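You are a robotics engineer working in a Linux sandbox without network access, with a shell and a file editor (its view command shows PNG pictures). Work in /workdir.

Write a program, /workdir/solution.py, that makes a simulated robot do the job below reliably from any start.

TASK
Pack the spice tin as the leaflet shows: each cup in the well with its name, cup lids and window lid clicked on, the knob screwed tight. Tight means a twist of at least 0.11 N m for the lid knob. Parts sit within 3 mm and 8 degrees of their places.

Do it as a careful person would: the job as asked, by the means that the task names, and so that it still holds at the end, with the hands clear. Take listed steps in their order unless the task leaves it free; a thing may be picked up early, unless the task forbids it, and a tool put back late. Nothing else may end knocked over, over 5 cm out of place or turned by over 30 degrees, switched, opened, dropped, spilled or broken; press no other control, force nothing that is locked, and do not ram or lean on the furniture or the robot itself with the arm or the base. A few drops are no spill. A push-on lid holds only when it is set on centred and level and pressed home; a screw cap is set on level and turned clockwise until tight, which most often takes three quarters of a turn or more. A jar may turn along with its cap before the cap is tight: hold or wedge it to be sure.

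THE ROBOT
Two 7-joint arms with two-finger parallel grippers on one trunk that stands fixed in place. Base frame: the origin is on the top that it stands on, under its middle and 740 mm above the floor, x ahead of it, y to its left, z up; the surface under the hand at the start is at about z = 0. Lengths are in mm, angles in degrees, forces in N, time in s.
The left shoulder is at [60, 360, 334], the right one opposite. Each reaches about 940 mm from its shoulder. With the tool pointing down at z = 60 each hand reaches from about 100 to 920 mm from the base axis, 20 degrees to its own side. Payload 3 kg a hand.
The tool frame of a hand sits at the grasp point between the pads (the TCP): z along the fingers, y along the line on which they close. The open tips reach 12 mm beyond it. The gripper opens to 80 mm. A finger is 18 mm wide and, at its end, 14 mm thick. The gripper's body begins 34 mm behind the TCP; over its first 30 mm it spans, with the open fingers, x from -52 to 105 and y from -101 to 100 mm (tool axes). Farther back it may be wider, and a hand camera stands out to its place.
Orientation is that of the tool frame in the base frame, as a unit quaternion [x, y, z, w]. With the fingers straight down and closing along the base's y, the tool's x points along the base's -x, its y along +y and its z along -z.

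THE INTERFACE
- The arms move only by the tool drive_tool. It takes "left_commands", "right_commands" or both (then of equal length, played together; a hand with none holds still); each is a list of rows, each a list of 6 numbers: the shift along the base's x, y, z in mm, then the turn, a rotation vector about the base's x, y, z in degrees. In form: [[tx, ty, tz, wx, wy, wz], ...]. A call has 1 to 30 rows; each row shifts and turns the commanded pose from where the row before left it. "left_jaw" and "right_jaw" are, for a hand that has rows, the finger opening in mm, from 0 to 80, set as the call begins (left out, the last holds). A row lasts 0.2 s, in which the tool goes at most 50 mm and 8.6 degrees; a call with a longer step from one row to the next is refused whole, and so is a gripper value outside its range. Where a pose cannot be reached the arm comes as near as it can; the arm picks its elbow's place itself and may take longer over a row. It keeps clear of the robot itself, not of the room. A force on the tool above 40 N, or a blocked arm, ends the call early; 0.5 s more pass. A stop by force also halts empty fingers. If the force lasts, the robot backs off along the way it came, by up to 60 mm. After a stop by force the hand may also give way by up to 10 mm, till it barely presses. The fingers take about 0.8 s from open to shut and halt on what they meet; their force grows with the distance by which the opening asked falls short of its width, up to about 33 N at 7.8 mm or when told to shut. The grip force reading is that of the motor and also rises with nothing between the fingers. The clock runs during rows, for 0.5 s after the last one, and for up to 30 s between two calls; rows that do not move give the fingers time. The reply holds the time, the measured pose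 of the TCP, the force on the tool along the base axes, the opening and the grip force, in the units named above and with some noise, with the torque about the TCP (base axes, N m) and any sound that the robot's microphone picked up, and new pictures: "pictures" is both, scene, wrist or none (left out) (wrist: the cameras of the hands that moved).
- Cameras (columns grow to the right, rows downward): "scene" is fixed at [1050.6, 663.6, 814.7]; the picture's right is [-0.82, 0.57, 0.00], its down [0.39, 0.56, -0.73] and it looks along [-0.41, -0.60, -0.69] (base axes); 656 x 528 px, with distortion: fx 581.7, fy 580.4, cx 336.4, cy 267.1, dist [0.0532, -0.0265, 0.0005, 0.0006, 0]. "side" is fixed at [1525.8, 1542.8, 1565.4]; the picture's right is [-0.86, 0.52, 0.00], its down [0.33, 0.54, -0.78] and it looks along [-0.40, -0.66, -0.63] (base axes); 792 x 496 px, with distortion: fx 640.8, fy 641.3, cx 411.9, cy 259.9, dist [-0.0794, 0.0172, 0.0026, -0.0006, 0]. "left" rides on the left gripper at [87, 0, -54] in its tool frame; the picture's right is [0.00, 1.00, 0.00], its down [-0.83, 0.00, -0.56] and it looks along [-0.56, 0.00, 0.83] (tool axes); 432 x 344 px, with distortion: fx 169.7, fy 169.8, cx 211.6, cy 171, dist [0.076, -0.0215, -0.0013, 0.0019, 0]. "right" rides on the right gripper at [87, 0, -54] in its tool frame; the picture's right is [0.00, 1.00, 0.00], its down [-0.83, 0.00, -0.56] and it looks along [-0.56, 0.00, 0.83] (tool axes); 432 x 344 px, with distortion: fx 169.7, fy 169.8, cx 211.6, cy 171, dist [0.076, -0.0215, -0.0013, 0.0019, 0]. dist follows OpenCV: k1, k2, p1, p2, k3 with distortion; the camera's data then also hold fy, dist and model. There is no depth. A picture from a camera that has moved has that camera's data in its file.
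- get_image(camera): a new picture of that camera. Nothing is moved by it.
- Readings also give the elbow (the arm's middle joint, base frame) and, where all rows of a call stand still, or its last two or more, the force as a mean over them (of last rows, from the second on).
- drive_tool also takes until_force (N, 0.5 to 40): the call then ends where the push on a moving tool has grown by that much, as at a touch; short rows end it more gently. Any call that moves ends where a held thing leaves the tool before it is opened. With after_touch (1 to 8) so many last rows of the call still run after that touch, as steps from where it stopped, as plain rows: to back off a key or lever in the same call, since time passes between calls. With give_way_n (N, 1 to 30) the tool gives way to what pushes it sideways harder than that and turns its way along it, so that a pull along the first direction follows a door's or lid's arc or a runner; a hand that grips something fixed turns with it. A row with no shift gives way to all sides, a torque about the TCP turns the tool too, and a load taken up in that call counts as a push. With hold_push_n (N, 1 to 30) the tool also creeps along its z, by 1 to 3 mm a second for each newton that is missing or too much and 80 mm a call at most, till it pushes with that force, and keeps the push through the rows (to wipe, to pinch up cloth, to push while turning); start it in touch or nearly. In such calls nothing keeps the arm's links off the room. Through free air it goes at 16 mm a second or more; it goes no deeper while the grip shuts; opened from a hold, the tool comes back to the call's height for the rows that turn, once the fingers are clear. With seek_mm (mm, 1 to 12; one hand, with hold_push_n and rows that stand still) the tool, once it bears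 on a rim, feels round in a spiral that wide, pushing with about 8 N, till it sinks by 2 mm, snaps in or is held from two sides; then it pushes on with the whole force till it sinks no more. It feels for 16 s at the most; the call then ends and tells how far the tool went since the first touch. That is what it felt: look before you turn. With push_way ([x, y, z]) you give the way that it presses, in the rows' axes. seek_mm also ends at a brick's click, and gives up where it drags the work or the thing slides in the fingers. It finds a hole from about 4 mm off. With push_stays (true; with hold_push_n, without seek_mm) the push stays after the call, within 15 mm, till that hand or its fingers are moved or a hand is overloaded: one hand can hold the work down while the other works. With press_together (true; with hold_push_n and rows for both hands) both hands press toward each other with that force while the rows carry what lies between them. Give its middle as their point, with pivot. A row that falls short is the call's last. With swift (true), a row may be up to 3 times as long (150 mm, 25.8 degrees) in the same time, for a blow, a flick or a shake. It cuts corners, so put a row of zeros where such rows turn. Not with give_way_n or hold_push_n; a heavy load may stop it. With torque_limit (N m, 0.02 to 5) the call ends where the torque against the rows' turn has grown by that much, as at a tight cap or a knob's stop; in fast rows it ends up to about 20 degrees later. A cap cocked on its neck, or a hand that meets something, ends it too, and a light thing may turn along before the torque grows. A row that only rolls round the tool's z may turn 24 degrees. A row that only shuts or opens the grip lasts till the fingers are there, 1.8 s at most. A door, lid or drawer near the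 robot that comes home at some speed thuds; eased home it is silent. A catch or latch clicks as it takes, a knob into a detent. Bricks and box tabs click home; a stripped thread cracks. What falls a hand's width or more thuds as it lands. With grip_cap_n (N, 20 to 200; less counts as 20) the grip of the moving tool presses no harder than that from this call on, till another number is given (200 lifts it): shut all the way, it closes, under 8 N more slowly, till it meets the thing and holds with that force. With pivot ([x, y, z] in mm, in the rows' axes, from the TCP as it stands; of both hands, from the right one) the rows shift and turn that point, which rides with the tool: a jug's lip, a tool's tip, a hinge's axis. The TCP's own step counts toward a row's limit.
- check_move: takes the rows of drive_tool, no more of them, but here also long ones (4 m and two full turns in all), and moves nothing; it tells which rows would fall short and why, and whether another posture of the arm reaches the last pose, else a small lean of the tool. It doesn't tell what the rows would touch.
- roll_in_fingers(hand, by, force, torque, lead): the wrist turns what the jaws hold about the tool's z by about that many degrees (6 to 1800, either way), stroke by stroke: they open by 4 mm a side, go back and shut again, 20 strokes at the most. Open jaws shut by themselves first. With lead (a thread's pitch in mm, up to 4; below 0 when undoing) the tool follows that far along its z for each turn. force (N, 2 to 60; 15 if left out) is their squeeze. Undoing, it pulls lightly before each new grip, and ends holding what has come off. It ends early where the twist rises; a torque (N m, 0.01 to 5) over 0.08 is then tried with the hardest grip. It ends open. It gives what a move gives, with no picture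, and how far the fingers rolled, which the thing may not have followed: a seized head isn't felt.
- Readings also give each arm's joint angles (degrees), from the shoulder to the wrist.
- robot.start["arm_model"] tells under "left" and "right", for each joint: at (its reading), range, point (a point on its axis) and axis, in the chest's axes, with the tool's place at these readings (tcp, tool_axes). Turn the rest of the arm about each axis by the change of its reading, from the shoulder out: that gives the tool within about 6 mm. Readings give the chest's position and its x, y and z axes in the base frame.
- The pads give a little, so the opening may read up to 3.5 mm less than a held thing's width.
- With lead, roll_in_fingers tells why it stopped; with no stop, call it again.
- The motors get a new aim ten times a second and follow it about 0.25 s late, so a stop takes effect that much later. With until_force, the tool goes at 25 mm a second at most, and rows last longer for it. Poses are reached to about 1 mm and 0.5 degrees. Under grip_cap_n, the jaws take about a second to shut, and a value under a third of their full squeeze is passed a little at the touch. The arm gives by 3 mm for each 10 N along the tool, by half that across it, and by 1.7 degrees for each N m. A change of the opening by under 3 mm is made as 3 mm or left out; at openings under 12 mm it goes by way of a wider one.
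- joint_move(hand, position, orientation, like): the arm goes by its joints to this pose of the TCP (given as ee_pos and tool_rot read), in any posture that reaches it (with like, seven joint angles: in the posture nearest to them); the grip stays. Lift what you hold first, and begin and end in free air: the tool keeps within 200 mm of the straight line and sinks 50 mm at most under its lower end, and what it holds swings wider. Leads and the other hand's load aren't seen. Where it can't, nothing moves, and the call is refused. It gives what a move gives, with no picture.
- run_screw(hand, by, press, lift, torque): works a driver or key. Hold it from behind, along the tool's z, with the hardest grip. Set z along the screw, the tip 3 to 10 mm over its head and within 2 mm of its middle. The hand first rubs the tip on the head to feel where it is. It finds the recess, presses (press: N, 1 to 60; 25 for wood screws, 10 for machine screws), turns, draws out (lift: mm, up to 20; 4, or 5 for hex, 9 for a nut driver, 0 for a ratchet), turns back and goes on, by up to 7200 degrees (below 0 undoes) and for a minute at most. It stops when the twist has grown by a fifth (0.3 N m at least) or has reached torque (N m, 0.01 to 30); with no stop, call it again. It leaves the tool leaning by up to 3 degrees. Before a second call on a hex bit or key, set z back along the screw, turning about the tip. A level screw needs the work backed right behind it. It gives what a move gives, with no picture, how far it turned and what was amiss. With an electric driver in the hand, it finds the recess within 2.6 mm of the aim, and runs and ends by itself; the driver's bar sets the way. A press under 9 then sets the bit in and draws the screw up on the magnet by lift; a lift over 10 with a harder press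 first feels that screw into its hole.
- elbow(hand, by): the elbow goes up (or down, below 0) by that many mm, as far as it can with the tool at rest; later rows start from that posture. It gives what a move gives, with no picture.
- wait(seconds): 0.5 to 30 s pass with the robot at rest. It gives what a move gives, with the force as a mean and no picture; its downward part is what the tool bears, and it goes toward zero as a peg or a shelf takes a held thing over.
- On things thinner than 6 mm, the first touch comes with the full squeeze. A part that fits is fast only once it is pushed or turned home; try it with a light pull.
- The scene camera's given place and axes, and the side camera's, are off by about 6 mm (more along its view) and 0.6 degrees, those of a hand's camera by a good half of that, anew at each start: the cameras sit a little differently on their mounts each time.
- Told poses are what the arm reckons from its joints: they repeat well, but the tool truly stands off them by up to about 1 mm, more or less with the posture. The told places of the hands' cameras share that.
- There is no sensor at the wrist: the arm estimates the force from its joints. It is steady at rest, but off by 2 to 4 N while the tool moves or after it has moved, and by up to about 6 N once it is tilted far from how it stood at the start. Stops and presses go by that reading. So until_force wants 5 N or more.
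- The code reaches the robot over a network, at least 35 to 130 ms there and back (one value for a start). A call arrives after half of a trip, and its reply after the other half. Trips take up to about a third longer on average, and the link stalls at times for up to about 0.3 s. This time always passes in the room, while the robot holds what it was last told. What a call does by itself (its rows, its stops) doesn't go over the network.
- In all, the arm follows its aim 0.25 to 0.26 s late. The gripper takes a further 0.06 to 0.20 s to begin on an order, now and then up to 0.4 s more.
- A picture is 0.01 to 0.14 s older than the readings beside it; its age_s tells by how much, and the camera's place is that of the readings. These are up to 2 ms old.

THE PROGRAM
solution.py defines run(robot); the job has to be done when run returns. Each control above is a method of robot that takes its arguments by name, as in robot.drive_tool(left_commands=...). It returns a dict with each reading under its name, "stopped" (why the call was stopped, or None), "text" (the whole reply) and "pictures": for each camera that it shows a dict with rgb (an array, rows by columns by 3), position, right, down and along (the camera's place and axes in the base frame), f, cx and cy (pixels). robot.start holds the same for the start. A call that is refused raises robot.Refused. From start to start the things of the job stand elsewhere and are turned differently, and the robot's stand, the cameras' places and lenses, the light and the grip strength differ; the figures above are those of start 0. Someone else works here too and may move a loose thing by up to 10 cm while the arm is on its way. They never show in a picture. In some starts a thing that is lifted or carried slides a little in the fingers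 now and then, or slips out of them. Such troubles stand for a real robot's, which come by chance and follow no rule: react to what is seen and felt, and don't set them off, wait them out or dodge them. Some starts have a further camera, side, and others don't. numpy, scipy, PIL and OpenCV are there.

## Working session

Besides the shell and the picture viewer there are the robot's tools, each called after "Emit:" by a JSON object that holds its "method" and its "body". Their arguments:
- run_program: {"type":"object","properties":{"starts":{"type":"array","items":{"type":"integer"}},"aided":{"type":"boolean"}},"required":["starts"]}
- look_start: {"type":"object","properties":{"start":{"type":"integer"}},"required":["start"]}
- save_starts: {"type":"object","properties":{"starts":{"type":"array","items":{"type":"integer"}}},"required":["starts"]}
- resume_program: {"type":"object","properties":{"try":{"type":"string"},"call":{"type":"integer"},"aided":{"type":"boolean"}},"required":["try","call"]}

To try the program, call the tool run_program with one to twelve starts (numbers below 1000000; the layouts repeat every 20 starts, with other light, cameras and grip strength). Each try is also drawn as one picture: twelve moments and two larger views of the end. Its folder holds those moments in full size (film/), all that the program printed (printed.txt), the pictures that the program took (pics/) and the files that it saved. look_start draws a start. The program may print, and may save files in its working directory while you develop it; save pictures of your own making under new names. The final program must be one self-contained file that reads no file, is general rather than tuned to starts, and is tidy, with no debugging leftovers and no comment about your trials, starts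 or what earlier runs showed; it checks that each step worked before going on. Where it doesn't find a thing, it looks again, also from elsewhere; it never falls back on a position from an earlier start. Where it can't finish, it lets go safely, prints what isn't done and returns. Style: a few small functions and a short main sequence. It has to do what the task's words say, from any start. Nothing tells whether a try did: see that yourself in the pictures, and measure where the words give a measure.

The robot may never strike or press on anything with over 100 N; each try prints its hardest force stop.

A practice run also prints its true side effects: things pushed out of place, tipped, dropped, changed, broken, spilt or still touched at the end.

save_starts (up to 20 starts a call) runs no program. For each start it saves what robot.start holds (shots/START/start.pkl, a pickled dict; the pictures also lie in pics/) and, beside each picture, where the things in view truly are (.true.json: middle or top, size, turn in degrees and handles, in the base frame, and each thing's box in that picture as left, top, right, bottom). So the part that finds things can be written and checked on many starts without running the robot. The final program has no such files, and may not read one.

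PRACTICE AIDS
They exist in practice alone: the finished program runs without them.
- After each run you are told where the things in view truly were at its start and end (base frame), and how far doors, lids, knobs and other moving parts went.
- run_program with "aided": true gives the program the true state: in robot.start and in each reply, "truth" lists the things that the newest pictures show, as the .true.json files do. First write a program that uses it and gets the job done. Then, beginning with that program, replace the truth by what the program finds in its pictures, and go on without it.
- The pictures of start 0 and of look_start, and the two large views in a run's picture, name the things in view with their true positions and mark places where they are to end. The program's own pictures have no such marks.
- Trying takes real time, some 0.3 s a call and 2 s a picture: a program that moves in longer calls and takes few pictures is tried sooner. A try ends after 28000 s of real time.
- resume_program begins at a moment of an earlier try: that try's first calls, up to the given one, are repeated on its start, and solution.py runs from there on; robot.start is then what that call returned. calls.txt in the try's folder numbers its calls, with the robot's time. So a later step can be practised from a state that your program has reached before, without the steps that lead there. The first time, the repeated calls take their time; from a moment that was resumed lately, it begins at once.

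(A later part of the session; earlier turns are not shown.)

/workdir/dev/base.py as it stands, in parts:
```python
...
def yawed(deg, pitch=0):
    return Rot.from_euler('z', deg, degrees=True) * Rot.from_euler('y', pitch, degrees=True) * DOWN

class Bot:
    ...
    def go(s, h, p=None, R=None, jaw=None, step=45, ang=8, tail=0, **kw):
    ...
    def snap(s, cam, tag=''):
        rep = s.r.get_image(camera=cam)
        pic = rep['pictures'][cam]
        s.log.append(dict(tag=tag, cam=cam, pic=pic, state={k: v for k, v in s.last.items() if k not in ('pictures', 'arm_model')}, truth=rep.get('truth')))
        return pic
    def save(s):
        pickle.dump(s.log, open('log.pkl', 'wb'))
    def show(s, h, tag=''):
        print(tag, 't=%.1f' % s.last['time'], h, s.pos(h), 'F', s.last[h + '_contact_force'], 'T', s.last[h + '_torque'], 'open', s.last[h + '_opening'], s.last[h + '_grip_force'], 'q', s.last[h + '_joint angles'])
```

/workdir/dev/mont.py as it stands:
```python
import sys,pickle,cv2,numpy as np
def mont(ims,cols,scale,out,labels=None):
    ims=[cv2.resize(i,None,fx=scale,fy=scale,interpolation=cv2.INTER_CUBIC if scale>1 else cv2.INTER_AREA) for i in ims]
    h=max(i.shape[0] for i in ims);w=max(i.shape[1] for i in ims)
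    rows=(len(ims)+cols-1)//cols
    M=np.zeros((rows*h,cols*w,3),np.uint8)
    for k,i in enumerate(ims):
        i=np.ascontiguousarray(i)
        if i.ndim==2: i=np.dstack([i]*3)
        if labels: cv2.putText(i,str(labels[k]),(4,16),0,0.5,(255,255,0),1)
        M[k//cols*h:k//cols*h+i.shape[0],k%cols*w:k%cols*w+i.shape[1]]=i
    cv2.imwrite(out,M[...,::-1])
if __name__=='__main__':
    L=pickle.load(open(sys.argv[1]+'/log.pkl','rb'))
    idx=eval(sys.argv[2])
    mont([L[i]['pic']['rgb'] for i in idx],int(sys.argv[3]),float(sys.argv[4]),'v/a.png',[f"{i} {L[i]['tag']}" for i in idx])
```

View /workdir/v/a.png

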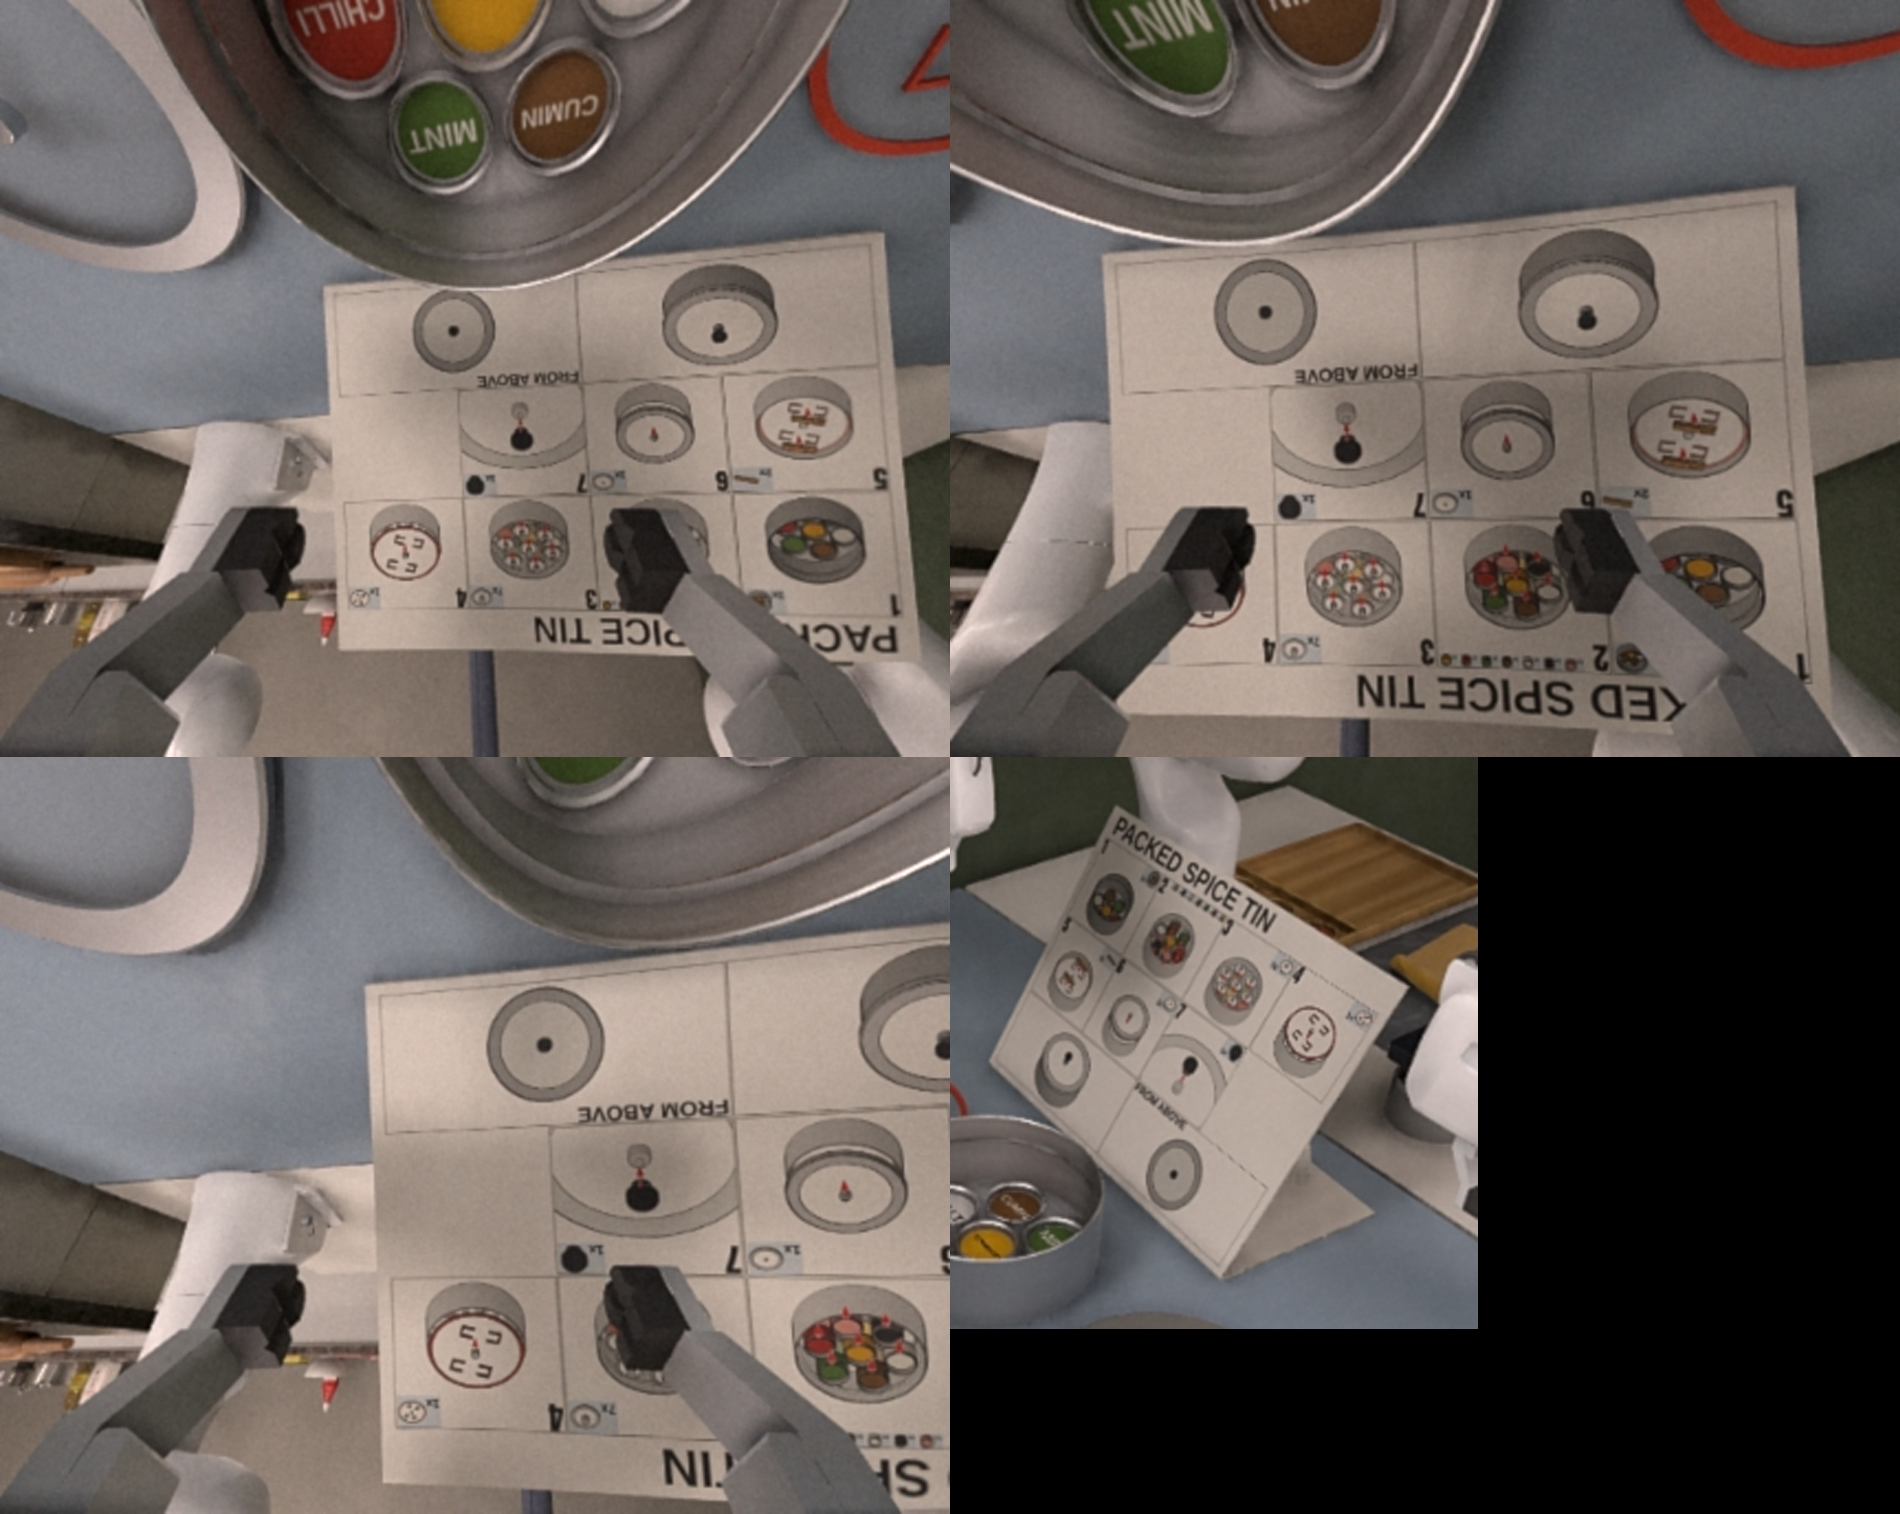

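```bash
cd /workdir; python3 dev/mont.py runs/002_start0 "[1,2,3,4]" 2 2; cp v/a.png v/b.png;  python3 dev/mont.py runs/002_start0 "[9,10,11,12,13,14,15,16]" 3 1.5
```

```text
(no output)
```

View /workdir/v/b.png

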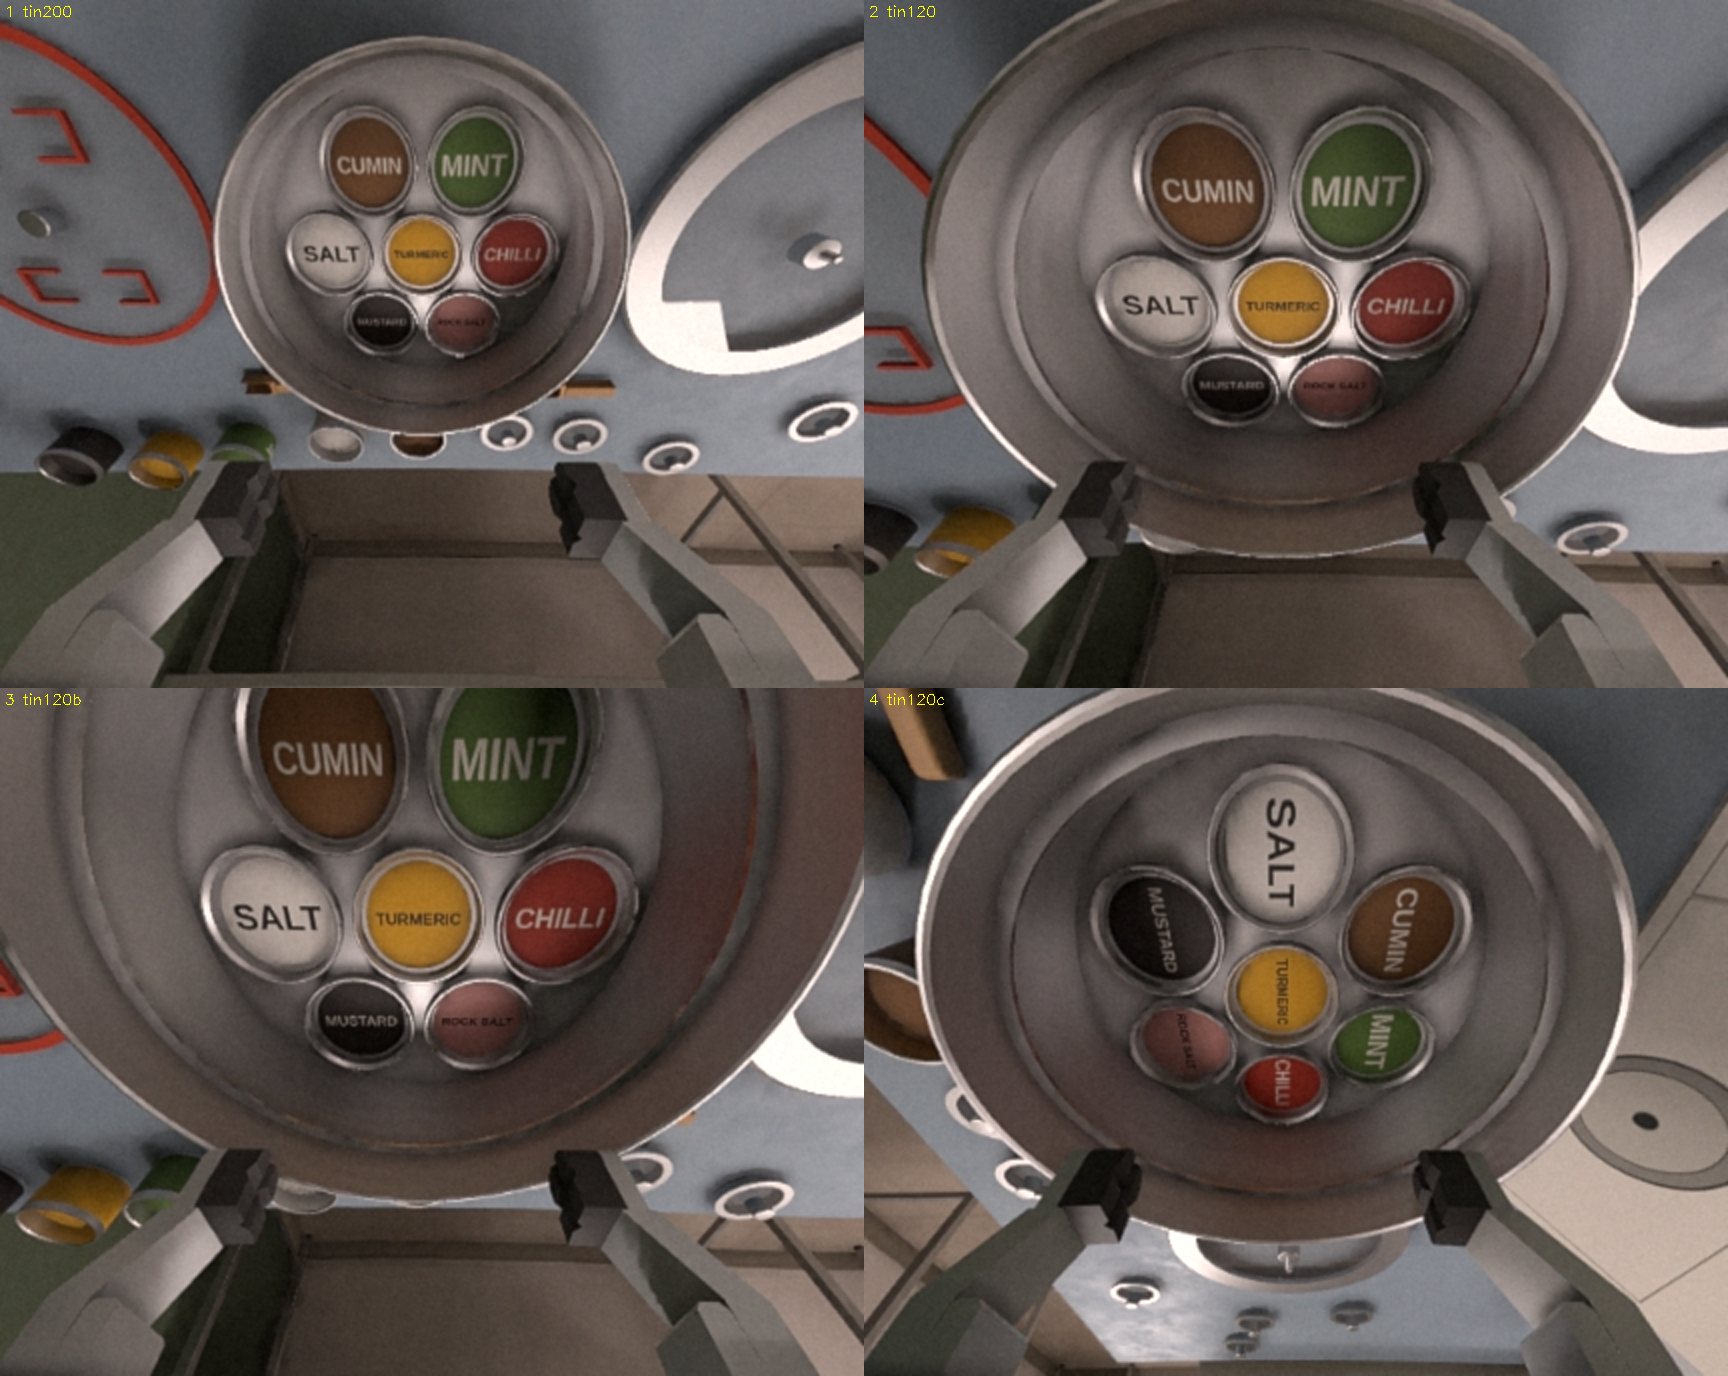

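View /workdir/v/a.png

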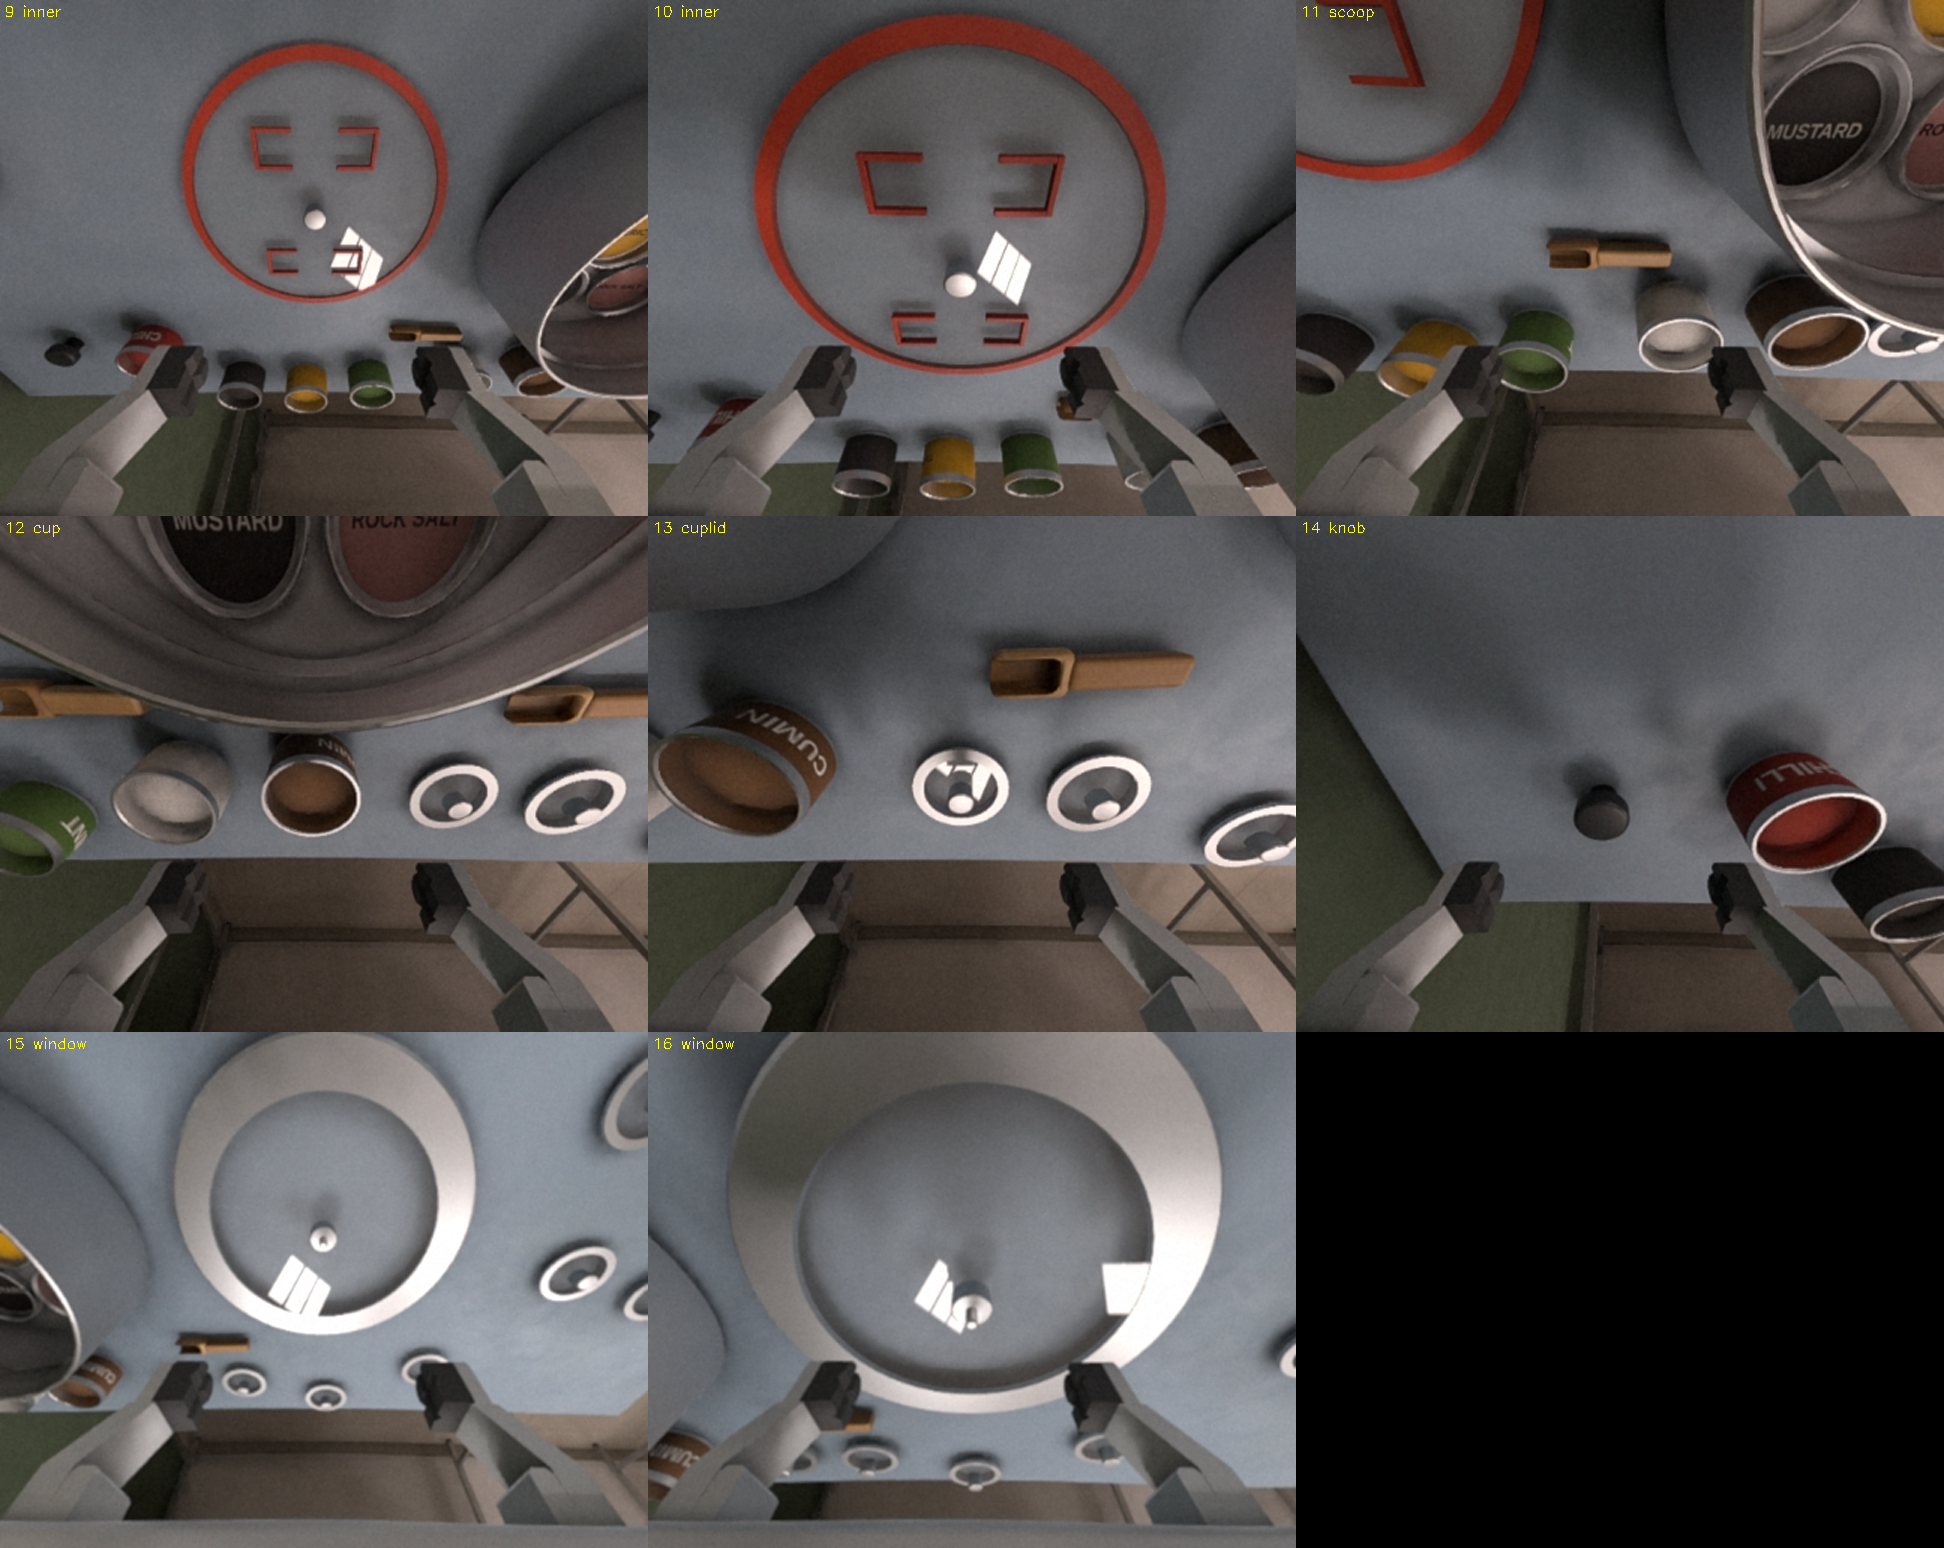

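```bash
cd /workdir; cat > dev/cam.py <<'EOF'
import numpy as np, cv2
from scipy.spatial.transform import Rotation as Rot
class Cam:
    def __init__(s,pic,corr=np.zeros(6)):
        s.pic=pic; s.rgb=pic['rgb']
        R=np.array([pic['right'],pic['down'],pic['along']],float).T
        u,_,vt=np.linalg.svd(R); R=u@vt
        s.p=np.array(pic['position'],float)+R@corr[:3]
        s.R=R@Rot.from_rotvec(corr[3:],degrees=True).as_matrix()
        s.K=np.array([[pic['f'],0,pic['cx']],[0,pic.get('fy',pic['f']),pic['cy']],[0,0,1.]])
        s.d=np.array(pic.get('dist',np.zeros(5)),float)
    def proj(s,P):
        Q=(np.asarray(P,float)-s.p)@s.R
        z=np.maximum(Q[...,2],1e-3); x=Q[...,0]/z; y=Q[...,1]/z
        r2=np.minimum(x*x+y*y,3.2); k1,k2,p1,p2,k3=s.d
        g=1+r2*(k1+r2*(k2+r2*k3))
        return np.stack([(x*g+2*p1*x*y+p2*(r2+2*x*x))*s.K[0,0]+s.K[0,2],(y*g+p1*(r2+2*y*y)+2*p2*x*y)*s.K[1,1]+s.K[1,2]],-1)
    def ray(s,uv):
        uv=np.asarray(uv,float)
        n=cv2.undistortPointsIter(uv.reshape(-1,1,2),s.K,s.d,None,None,(3,30,1e-8)).reshape(uv.shape)
        v=np.concatenate([n,np.ones(n.shape[:-1]+(1,))],-1)@s.R.T
        return v/np.linalg.norm(v,axis=-1,keepdims=True)
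    def at(s,uv,z):
        v=s.ray(uv); return s.p+v*((z-s.p[2])/v[...,2])[...,None]
    def sample(s,P,img=None):
        uv=s.proj(P).astype(np.float32)
        return cv2.remap(s.rgb if img is None else img,uv[...,0],uv[...,1],cv2.INTER_CUBIC)
    def top(s,c,z,half,res):
        a=np.arange(-half,half+1e-6,res)
        X,Y=np.meshgrid(c[0]+a,c[1]+a,indexing='ij')
        return s.sample(np.dstack([X,Y,np.full_like(X,z)]))
def tri(cams,uvs):
    A=np.zeros((3,3));b=np.zeros(3)
    for c,uv in zip(cams,uvs):
        v=c.ray(np.array(uv,float)); M=np.eye(3)-np.outer(v,v); A+=M;b+=M@c.p
    return np.linalg.solve(A,b)
EOF
python3 -c "
import sys,pickle; sys.path.insert(0,'dev')
from cam import *
L=pickle.load(open('runs/002_start0/log.pkl','rb'))
C=[Cam(l['pic']) for l in L]
s=2.2
def u(p,ox=0,oy=0): return ((p[0]-ox)/s,(p[1]-oy)/s)
sc=lambda p:((p[0]-950)/s+320,(p[1]-757)/s+20)
print('BL',tri([C[6],C[7],C[0]],[u((884,234)),u((1794,187),950),sc((990,1060))]))
print('BR',tri([C[6],C[7],C[8],C[0]],[u((324,287)),u((1103,256),950),u((365,986),0,757),sc((1222,1278))]))
print('TR',tri([C[6],C[8],C[0]],[u((339,649)),u((384,1481),0,757),sc((1409,987))]))
print('TL',tri([C[6],C[0]],[u((920,658)),sc((1116,805))]))
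"

```

```text
BL [ 376.05636387 -309.84129892   52.07515278]
BR [372.79932132  65.09786698  16.96873025]
TR [223.71936612  78.15121756 270.4999565 ]
TL [ 189.52369668 -345.02766049  272.74537499]
```

```bash
cd /workdir; python3 -c "
import sys,pickle; sys.path.insert(0,'dev')
from cam import *
L=pickle.load(open('runs/002_start0/log.pkl','rb'))
C=[Cam(l['pic']) for l in L]
s=2.2
def u(p,ox=0,oy=0): return ((p[0]-ox)/s,(p[1]-oy)/s)
sc=lambda p:((p[0]-950)/s+320,(p[1]-757)/s+20)
for c,uv in zip([C[6],C[7],C[0]],[u((884,234)),u((1794,187),950),sc((990,1060))]): print('BL',c.at(uv,0),c.at(uv,20))
for c,uv in zip([C[6],C[7],C[8],C[0]],[u((324,287)),u((1103,256),950),u((365,986),0,757),sc((1222,1278))]): print('BR',c.at(uv,0),c.at(uv,20))
for i in (6,7,8): print(L[i]['pic']['position'],L[i]['pic']['along'],L[i]['pic']['age_s'],L[i]['state']['right_ee_pos'])
from mont import mont
mont([C[i].top((520,-90),z,120,0.5) for z in (3,) for i in (1,2,3,4,5)],3,1,'v/a.png')
"

```

```text
BL [ 326.6514741  -362.33256345    0.        ] [ 347.65010865 -339.66927597   20.        ]
BL [ 330.9418882  -357.58637045    0.        ] [ 347.94787888 -339.56203533   20.        ]
BL [ 325.93519682 -382.78900827    0.        ] [ 343.72493054 -357.1012948    20.        ]
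BR [ 3.58058291e+02  7.71245790e+01 -2.84217094e-14] [376.45379126  63.3637353   20.        ]
BR [359.63697229  82.35624688   0.        ] [373.9191771   58.62048543  20.        ]
BR [360.19559345  75.57278828   0.        ] [374.36856908  66.70218118  20.        ]
BR [3.59191236e+02 5.10078295e+01 1.13686838e-13] [376.16456971  66.04630181  20.        ]
[580.  -88.9 241.3] [-0.8453  0.1482 -0.5134] 0.044 [479.7, -70.5, 229.8]
[ 510.1 -167.7  210.7] [-0.848   0.1528 -0.5074] 0.026 [409.8, -149.6, 200.0]
[510.5 -18.5 212.1] [-0.8434  0.1475 -0.5165] 0.027 [410.4, -0.8, 200.0]
```

View /workdir/v/a.png

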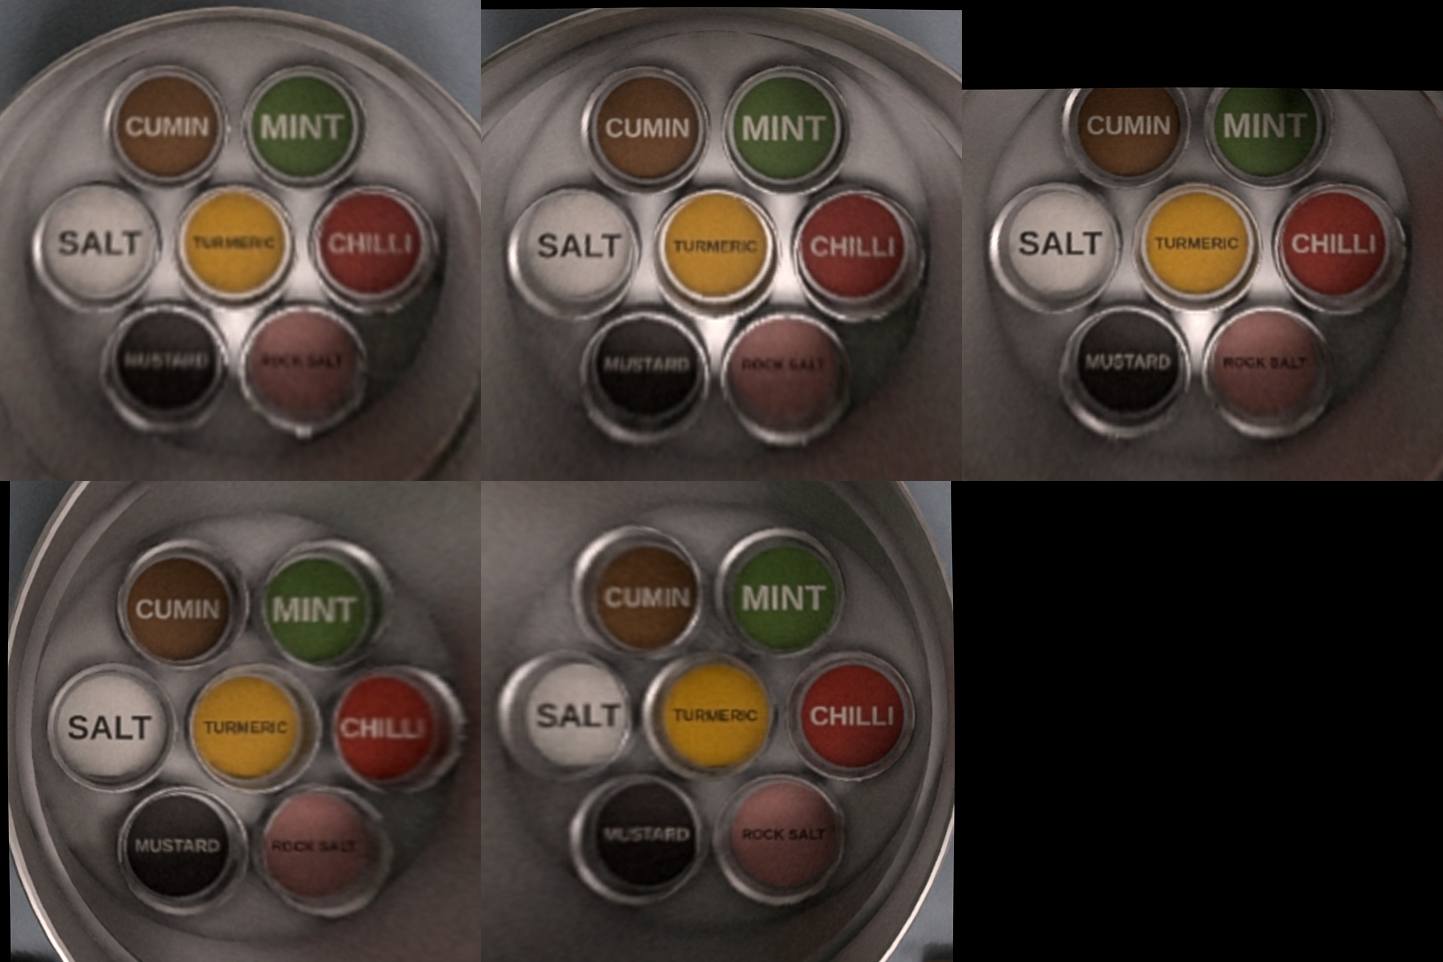

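```bash
cd /workdir; cat > dev/ba0.py <<'EOF'
import sys,pickle; sys.path.insert(0,'dev')
from cam import *
from scipy.optimize import least_squares
from scipy.ndimage import gaussian_filter1d
def wells(x,y,yaw,d):
    a=np.radians(yaw+60*np.arange(6))
    return np.vstack([[x,y],np.c_[x+d*np.cos(a),y+d*np.sin(a)]])
def edges(cam,c,z,r,search,n=72,chroma=False):
    a=np.linspace(0,2*np.pi,n,endpoint=False); t=np.arange(-search-1.5,search+1.51,0.2)
    U=np.c_[np.cos(a),np.sin(a)]
    P=np.concatenate([np.array(c)[None,None,:]+U[:,None,:]*(r+t)[None,:,None],np.full((n,len(t),1),z)],-1)
    I=cam.sample(P,cam.rgb.astype(np.float32))
    if chroma: I=I-I.mean(-1,keepdims=True)
    g=np.linalg.norm(gaussian_filter1d(I,2.5,axis=1,order=1),axis=-1)
    g[:,:7]=0;g[:,-7:]=0
    k=g.argmax(1); uv=cam.proj(P[np.arange(n),k])
    ok=(uv[:,0]>3)&(uv[:,0]<428)&(uv[:,1]>3)&(uv[:,1]<225)&(k>7)&(k<len(t)-8)
    return uv,ok,U
if __name__=='__main__':
    L=pickle.load(open('runs/002_start0/log.pkl','rb'))
    views=[1,2,3,4,5]
    x=np.r_[np.zeros(6),520,-90,90,68,3,25]
    for search in (5,3,2,1.5,1.5):
        obs=[]
        for i in views:
            cam=Cam(L[i]['pic'],x[:6])
            for k,w in enumerate(wells(*x[6:10])):
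                uv,ok,U=edges(cam,w,x[10],x[11],search)
                P=w+U*x[11]; v=(cam.p[:2]-P)/(cam.p[2]-x[10])
                vis=np.linalg.norm(P+v*9-w,axis=1)<27
                obs.append((i,k,uv[ok&vis]))
        def res(x):
            W=wells(*x[6:10]); C={i:Cam(L[i]['pic'],x[:6]) for i in views}
            return np.concatenate([np.linalg.norm(C[i].at(uv,x[10])[:,:2]-W[k],axis=1)-x[11] for i,k,uv in obs if len(uv)]+[x[:3]/4,x[3:6]/0.4])
        s=least_squares(res,x,loss='soft_l1',f_scale=0.3); x=s.x
        print(np.round(x,2),np.median(abs(s.fun)),len(s.fun))
    np.save('v/corr0.npy',x[:6])
EOF
python3 dev/ba0.py
```

```text
[ 6.1000e-01  1.0300e+00  4.6700e+00  2.8000e-01  3.7000e-01 -2.1000e-01
  5.2046e+02 -8.9820e+01  9.0200e+01  6.4500e+01  7.4200e+00  2.5370e+01] 1.1241997719773522 1760
[ 1.5700e+00  9.3000e-01  2.7100e+00  5.0000e-02  3.0000e-01 -2.0000e-01
  5.2047e+02 -8.9740e+01  9.0160e+01  6.4400e+01  1.0200e+01  2.4890e+01] 0.7811581061508814 1664
[ 2.4800e+00 -3.8000e-01  1.4600e+00 -1.4000e-01  1.2000e-01 -2.6000e-01
  5.2027e+02 -8.9870e+01  9.0190e+01  6.5400e+01  9.0800e+00  2.4690e+01] 0.2762568980234157 1707
[ 2.5100e+00 -1.6900e+00  2.4600e+00 -2.1000e-01  1.1000e-01 -2.5000e-01
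  5.2019e+02 -8.9990e+01  9.0160e+01  6.5750e+01  6.9200e+00  2.4650e+01] 0.152812312442709 1643
[ 2.4000e+00 -2.2000e+00  3.0200e+00 -2.3000e-01  1.4000e-01 -2.4000e-01
  5.2017e+02 -9.0010e+01  9.0150e+01  6.5800e+01  6.0400e+00  2.4660e+01] 0.18382491234884846 1726
```

```bash
cd /workdir; cat dev/base.py > solution.py; cat >> solution.py <<'EOF'

def touch(b, h, xy, z0, z1, R, tag, jaw=None):
    b.go(h, [*xy, z0], R, jaw=jaw, tail=2)
    r = b.go(h, [*xy, z1], R, step=2, until_force=5)
    b.show(h, tag)
    b.go(h, [*xy, z0], R)

def run(robot):
    b = Bot(robot)
    b.go('left', [750, 450, 480], yawed(0)); b.snap('scene', 'hand')
    b.go('left', [750, 450, 480], yawed(-55)); b.snap('scene', 'hand')
    b.go('left', [750, 450, 480], yawed(55)); b.snap('scene', 'hand')
    b.go('left', [750, 450, 480], yawed(55, -45)); b.snap('scene', 'hand')
    b.go('left', [520, 420, 380], yawed(0))
    h = 'right'
    b.go(h, [500, -90, 250], yawed(90))
    for p in ([330, -200, 160], [330, -130, 170], [300, -120, 235], [310, -20, 235], [300, -220, 235]):
        b.go(h, np.array(p) + [20, 0, 10], yawed(176, -22)); b.show(h); b.snap(h, 'leaf')
    b.go(h, [500, -90, 250], yawed(90))
    for yaw, z in ((140, 130), (90, 170), (45, 110), (0, 140), (-45, 170), (-80, 110)):
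        a = np.radians(yaw)
        b.go(h, [520 + 25 * np.cos(a), -90 + 25 * np.sin(a), z], yawed(yaw), tail=1); b.snap(h, 'cal')
    b.go(h, [520, -90, 130], yawed(0), jaw=0)
    touch(b, h, [520, -90], 70, 25, yawed(0), 'centre')
    touch(b, h, [540, -90], 70, 25, yawed(0), 'x+20')
    touch(b, h, [560, -90], 70, 25, yawed(0), 'x+40')
    touch(b, h, [588, -90], 70, 25, yawed(0), 'x+68')
    touch(b, h, [480, -90], 70, 25, yawed(0), 'x-40')
    touch(b, h, [520, -110], 70, 25, yawed(0), 'y-20')
    touch(b, h, [520, -130], 70, 25, yawed(0), 'y-40')
    touch(b, h, [520, -158], 70, 25, yawed(0), 'y-68')
    touch(b, h, [520, -158], 70, 25, yawed(0), 'y-68 open', jaw=55)
    touch(b, h, [520, -90], 70, 25, yawed(0), 'centre open', jaw=55)
    b.go(h, [520, -90, 130], yawed(0), jaw=0)
    b.go(h, [520, -196, 130], yawed(0))
    touch(b, h, [520, -196], 110, 70, yawed(0), 'rim')
    b.go(h, [499, -338, 110])
    touch(b, h, [499, -338], 45, 10, yawed(0), 'inner knob')
    touch(b, h, [499, -400], 35, 0, yawed(0), 'inner plate')
    touch(b, h, [499, -480], 35, 0, yawed(0), 'table')
    b.go(h, [499, -480, 110]); b.go(h, [708, -3, 130])
    touch(b, h, [708, -3], 45, 10, yawed(0), 'cuplid knob')
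    b.save()
EOF
```

```text
(no output)
```

Emit:
{"method": "run_program", "body": {"starts": [0], "aided": true}}

```text
start 0: the program ran to its end; ended at 132 s after 84 calls; force stops 1, the hardest at 40 N; side effects: none; picture: runs/003_start0/film.png
truly, at the start (base frame, mm): spice tin middle [520.0, -90.0, 41.0], turned 90.0 degrees; turmeric cup middle [734.0, -350.0, 18.0], turned -11.0 degrees; chilli cup middle [659.0, -517.0, 18.0], turned -80.0 degrees; mint cup middle [723.0, -271.0, 18.0], turned 160.0 degrees; cumin cup middle [687.0, -93.0, 18.0], turned -142.0 degrees; salt cup middle [695.0, -171.0, 18.0], turned 90.0 degrees; mustard cup middle [726.0, -429.0, 18.0], turned 89.0 degrees; rock salt cup middle [463.0, -597.0, 18.0], turned -69.0 degrees; inner lid middle [499.0, -338.0, 10.0], turned 90.0 degrees; spice scoop middle [644.0, -217.0, 7.0], turned 90.0 degrees; spice scoop middle [647.0, 48.0, 7.0], turned 91.0 degrees; cup lid middle [708.0, -3.0, 10.0], turned 90.0 degrees; cup lid middle [712.0, 71.0, 10.0], turned 93.0 degrees; cup lid middle [742.0, 171.0, 10.0], turned -64.0 degrees; cup lid middle [685.0, 285.0, 10.0], turned 27.0 degrees; cup lid middle [580.0, 462.0, 10.0], turned -179.0 degrees
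truly, at the end (base frame, mm): spice tin middle [520.0, -101.0, 41.0], turned 90.0 degrees; turmeric cup middle [734.0, -350.0, 18.0], turned -11.0 degrees; chilli cup middle [659.0, -517.0, 18.0], turned -80.0 degrees; mint cup middle [723.0, -271.0, 18.0], turned 160.0 degrees; cumin cup middle [687.0, -93.0, 18.0], turned -142.0 degrees; salt cup middle [695.0, -171.0, 18.0], turned 90.0 degrees; mustard cup middle [726.0, -429.0, 18.0], turned 89.0 degrees; rock salt cup middle [463.0, -597.0, 18.0], turned -69.0 degrees; inner lid middle [500.0, -338.0, 10.0], turned 90.0 degrees; spice scoop middle [644.0, -217.0, 7.0], turned 90.0 degrees; spice scoop middle [647.0, 48.0, 7.0], turned 91.0 degrees; cup lid middle [708.0, -3.0, 10.0], turned 90.0 degrees; cup lid middle [712.0, 71.0, 10.0], turned 93.0 degrees; cup lid middle [742.0, 171.0, 10.0], turned -64.0 degrees; cup lid middle [685.0, 285.0, 10.0], turned 27.0 degrees; cup lid middle [580.0, 462.0, 10.0], turned -179.0 degrees
ht hand): the force on the tool changed by as much as was asked; the commanded pose now lies on the row's line, as far along as the tool got
y-68 t=88.8 right [ 520.6 -158.5   48.2] F [0.3, -0.8, 1.1] T [0.02, -0.02, -0.07] open 0.0 0.1 q [22.9, 24.4, 0.6, 135.4, -0.7, 20.4, 24.4]
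stopped stopped in row 3 (right hand): the force on the tool changed by as much as was asked; the commanded pose now lies on the row's line, as far along as the tool got
y-68 open t=92.0 right [ 520.5 -157.5   68.8] F [0.4, -0.5, -0.2] T [0.02, 0.13, 0.08] open 54.6 0.1 q [22.6, 21.2, 1.0, 136.2, -0.4, 22.4, 23.7]
stopped stopped in row 14 (right hand): the force on the tool changed by as much as was asked; the commanded pose now lies on the row's line, as far along as the tool got
centre open t=97.8 right [520.3 -89.7  46.7] F [0.0, -0.5, 0.9] T [0.12, -0.02, -0.06] open 54.6 0.0 q [28.5, 27.7, 1.7, 129.5, -1.6, 22.4, 31.3]
stopped stopped in row 11 (right hand): the force on the tool changed by as much as was asked; the commanded pose now lies on the row's line, as far along as the tool got
rim t=105.4 right [ 520.4 -195.2   94.6] F [0.7, -0.3, 1.2] T [-0.11, 0.12, -0.07] open 0.0 25.8 q [20.6, 15.8, -0.8, 139.4, 0.3, 24.9, 19.4]
stopped stopped in row 9 (right hand): the force on the tool changed by as much as was asked; the commanded pose now lies on the row's line, as far along as the tool got
inner knob t=111.5 right [ 499.5 -337.3   31.6] F [-0.2, 0.6, -0.3] T [-0.08, -0.04, -0.07] open 0.0 25.0 q [7.3, 21.6, -3.2, 146.6, 5.7, 11.8, -1.5]
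stopped stopped in row 12 (right hand): the force on the tool changed by as much as was asked; the commanded pose now lies on the row's line, as far along as the tool got
inner plate t=116.7 right [ 499.  -400.3   16.6] F [-0.8, 0.3, 1.0] T [0.03, -0.07, 0.07] open 0.0 25.9 q [-1.1, 24.5, -2.8, 145.7, 6.3, 9.9, -10.1]
stopped stopped in row 14 (right hand): the force on the tool changed by as much as was asked; the commanded pose now lies on the row's line, as far along as the tool got
table t=122.3 right [ 498.8 -480.7   12.5] F [0.3, 1.7, 0.8] T [-0.22, 0.04, -0.01] open 0.0 25.6 q [-11.2, 26.3, -3.0, 142.8, 6.3, 11.0, -20.2]
stopped stopped in row 9 (right hand): the force on the tool changed by as much as was asked; the commanded pose now lies on the row's line, as far along as the tool got
cuplid knob t=130.9 right [708.3  -3.   32.2] F [-0.1, 0.0, 1.7] T [-0.13, -0.07, 0.02] open 0.0 26.0 q [26.2, 57.6, 3.6, 74.3, -4.0, 48.1, 30.6]
```

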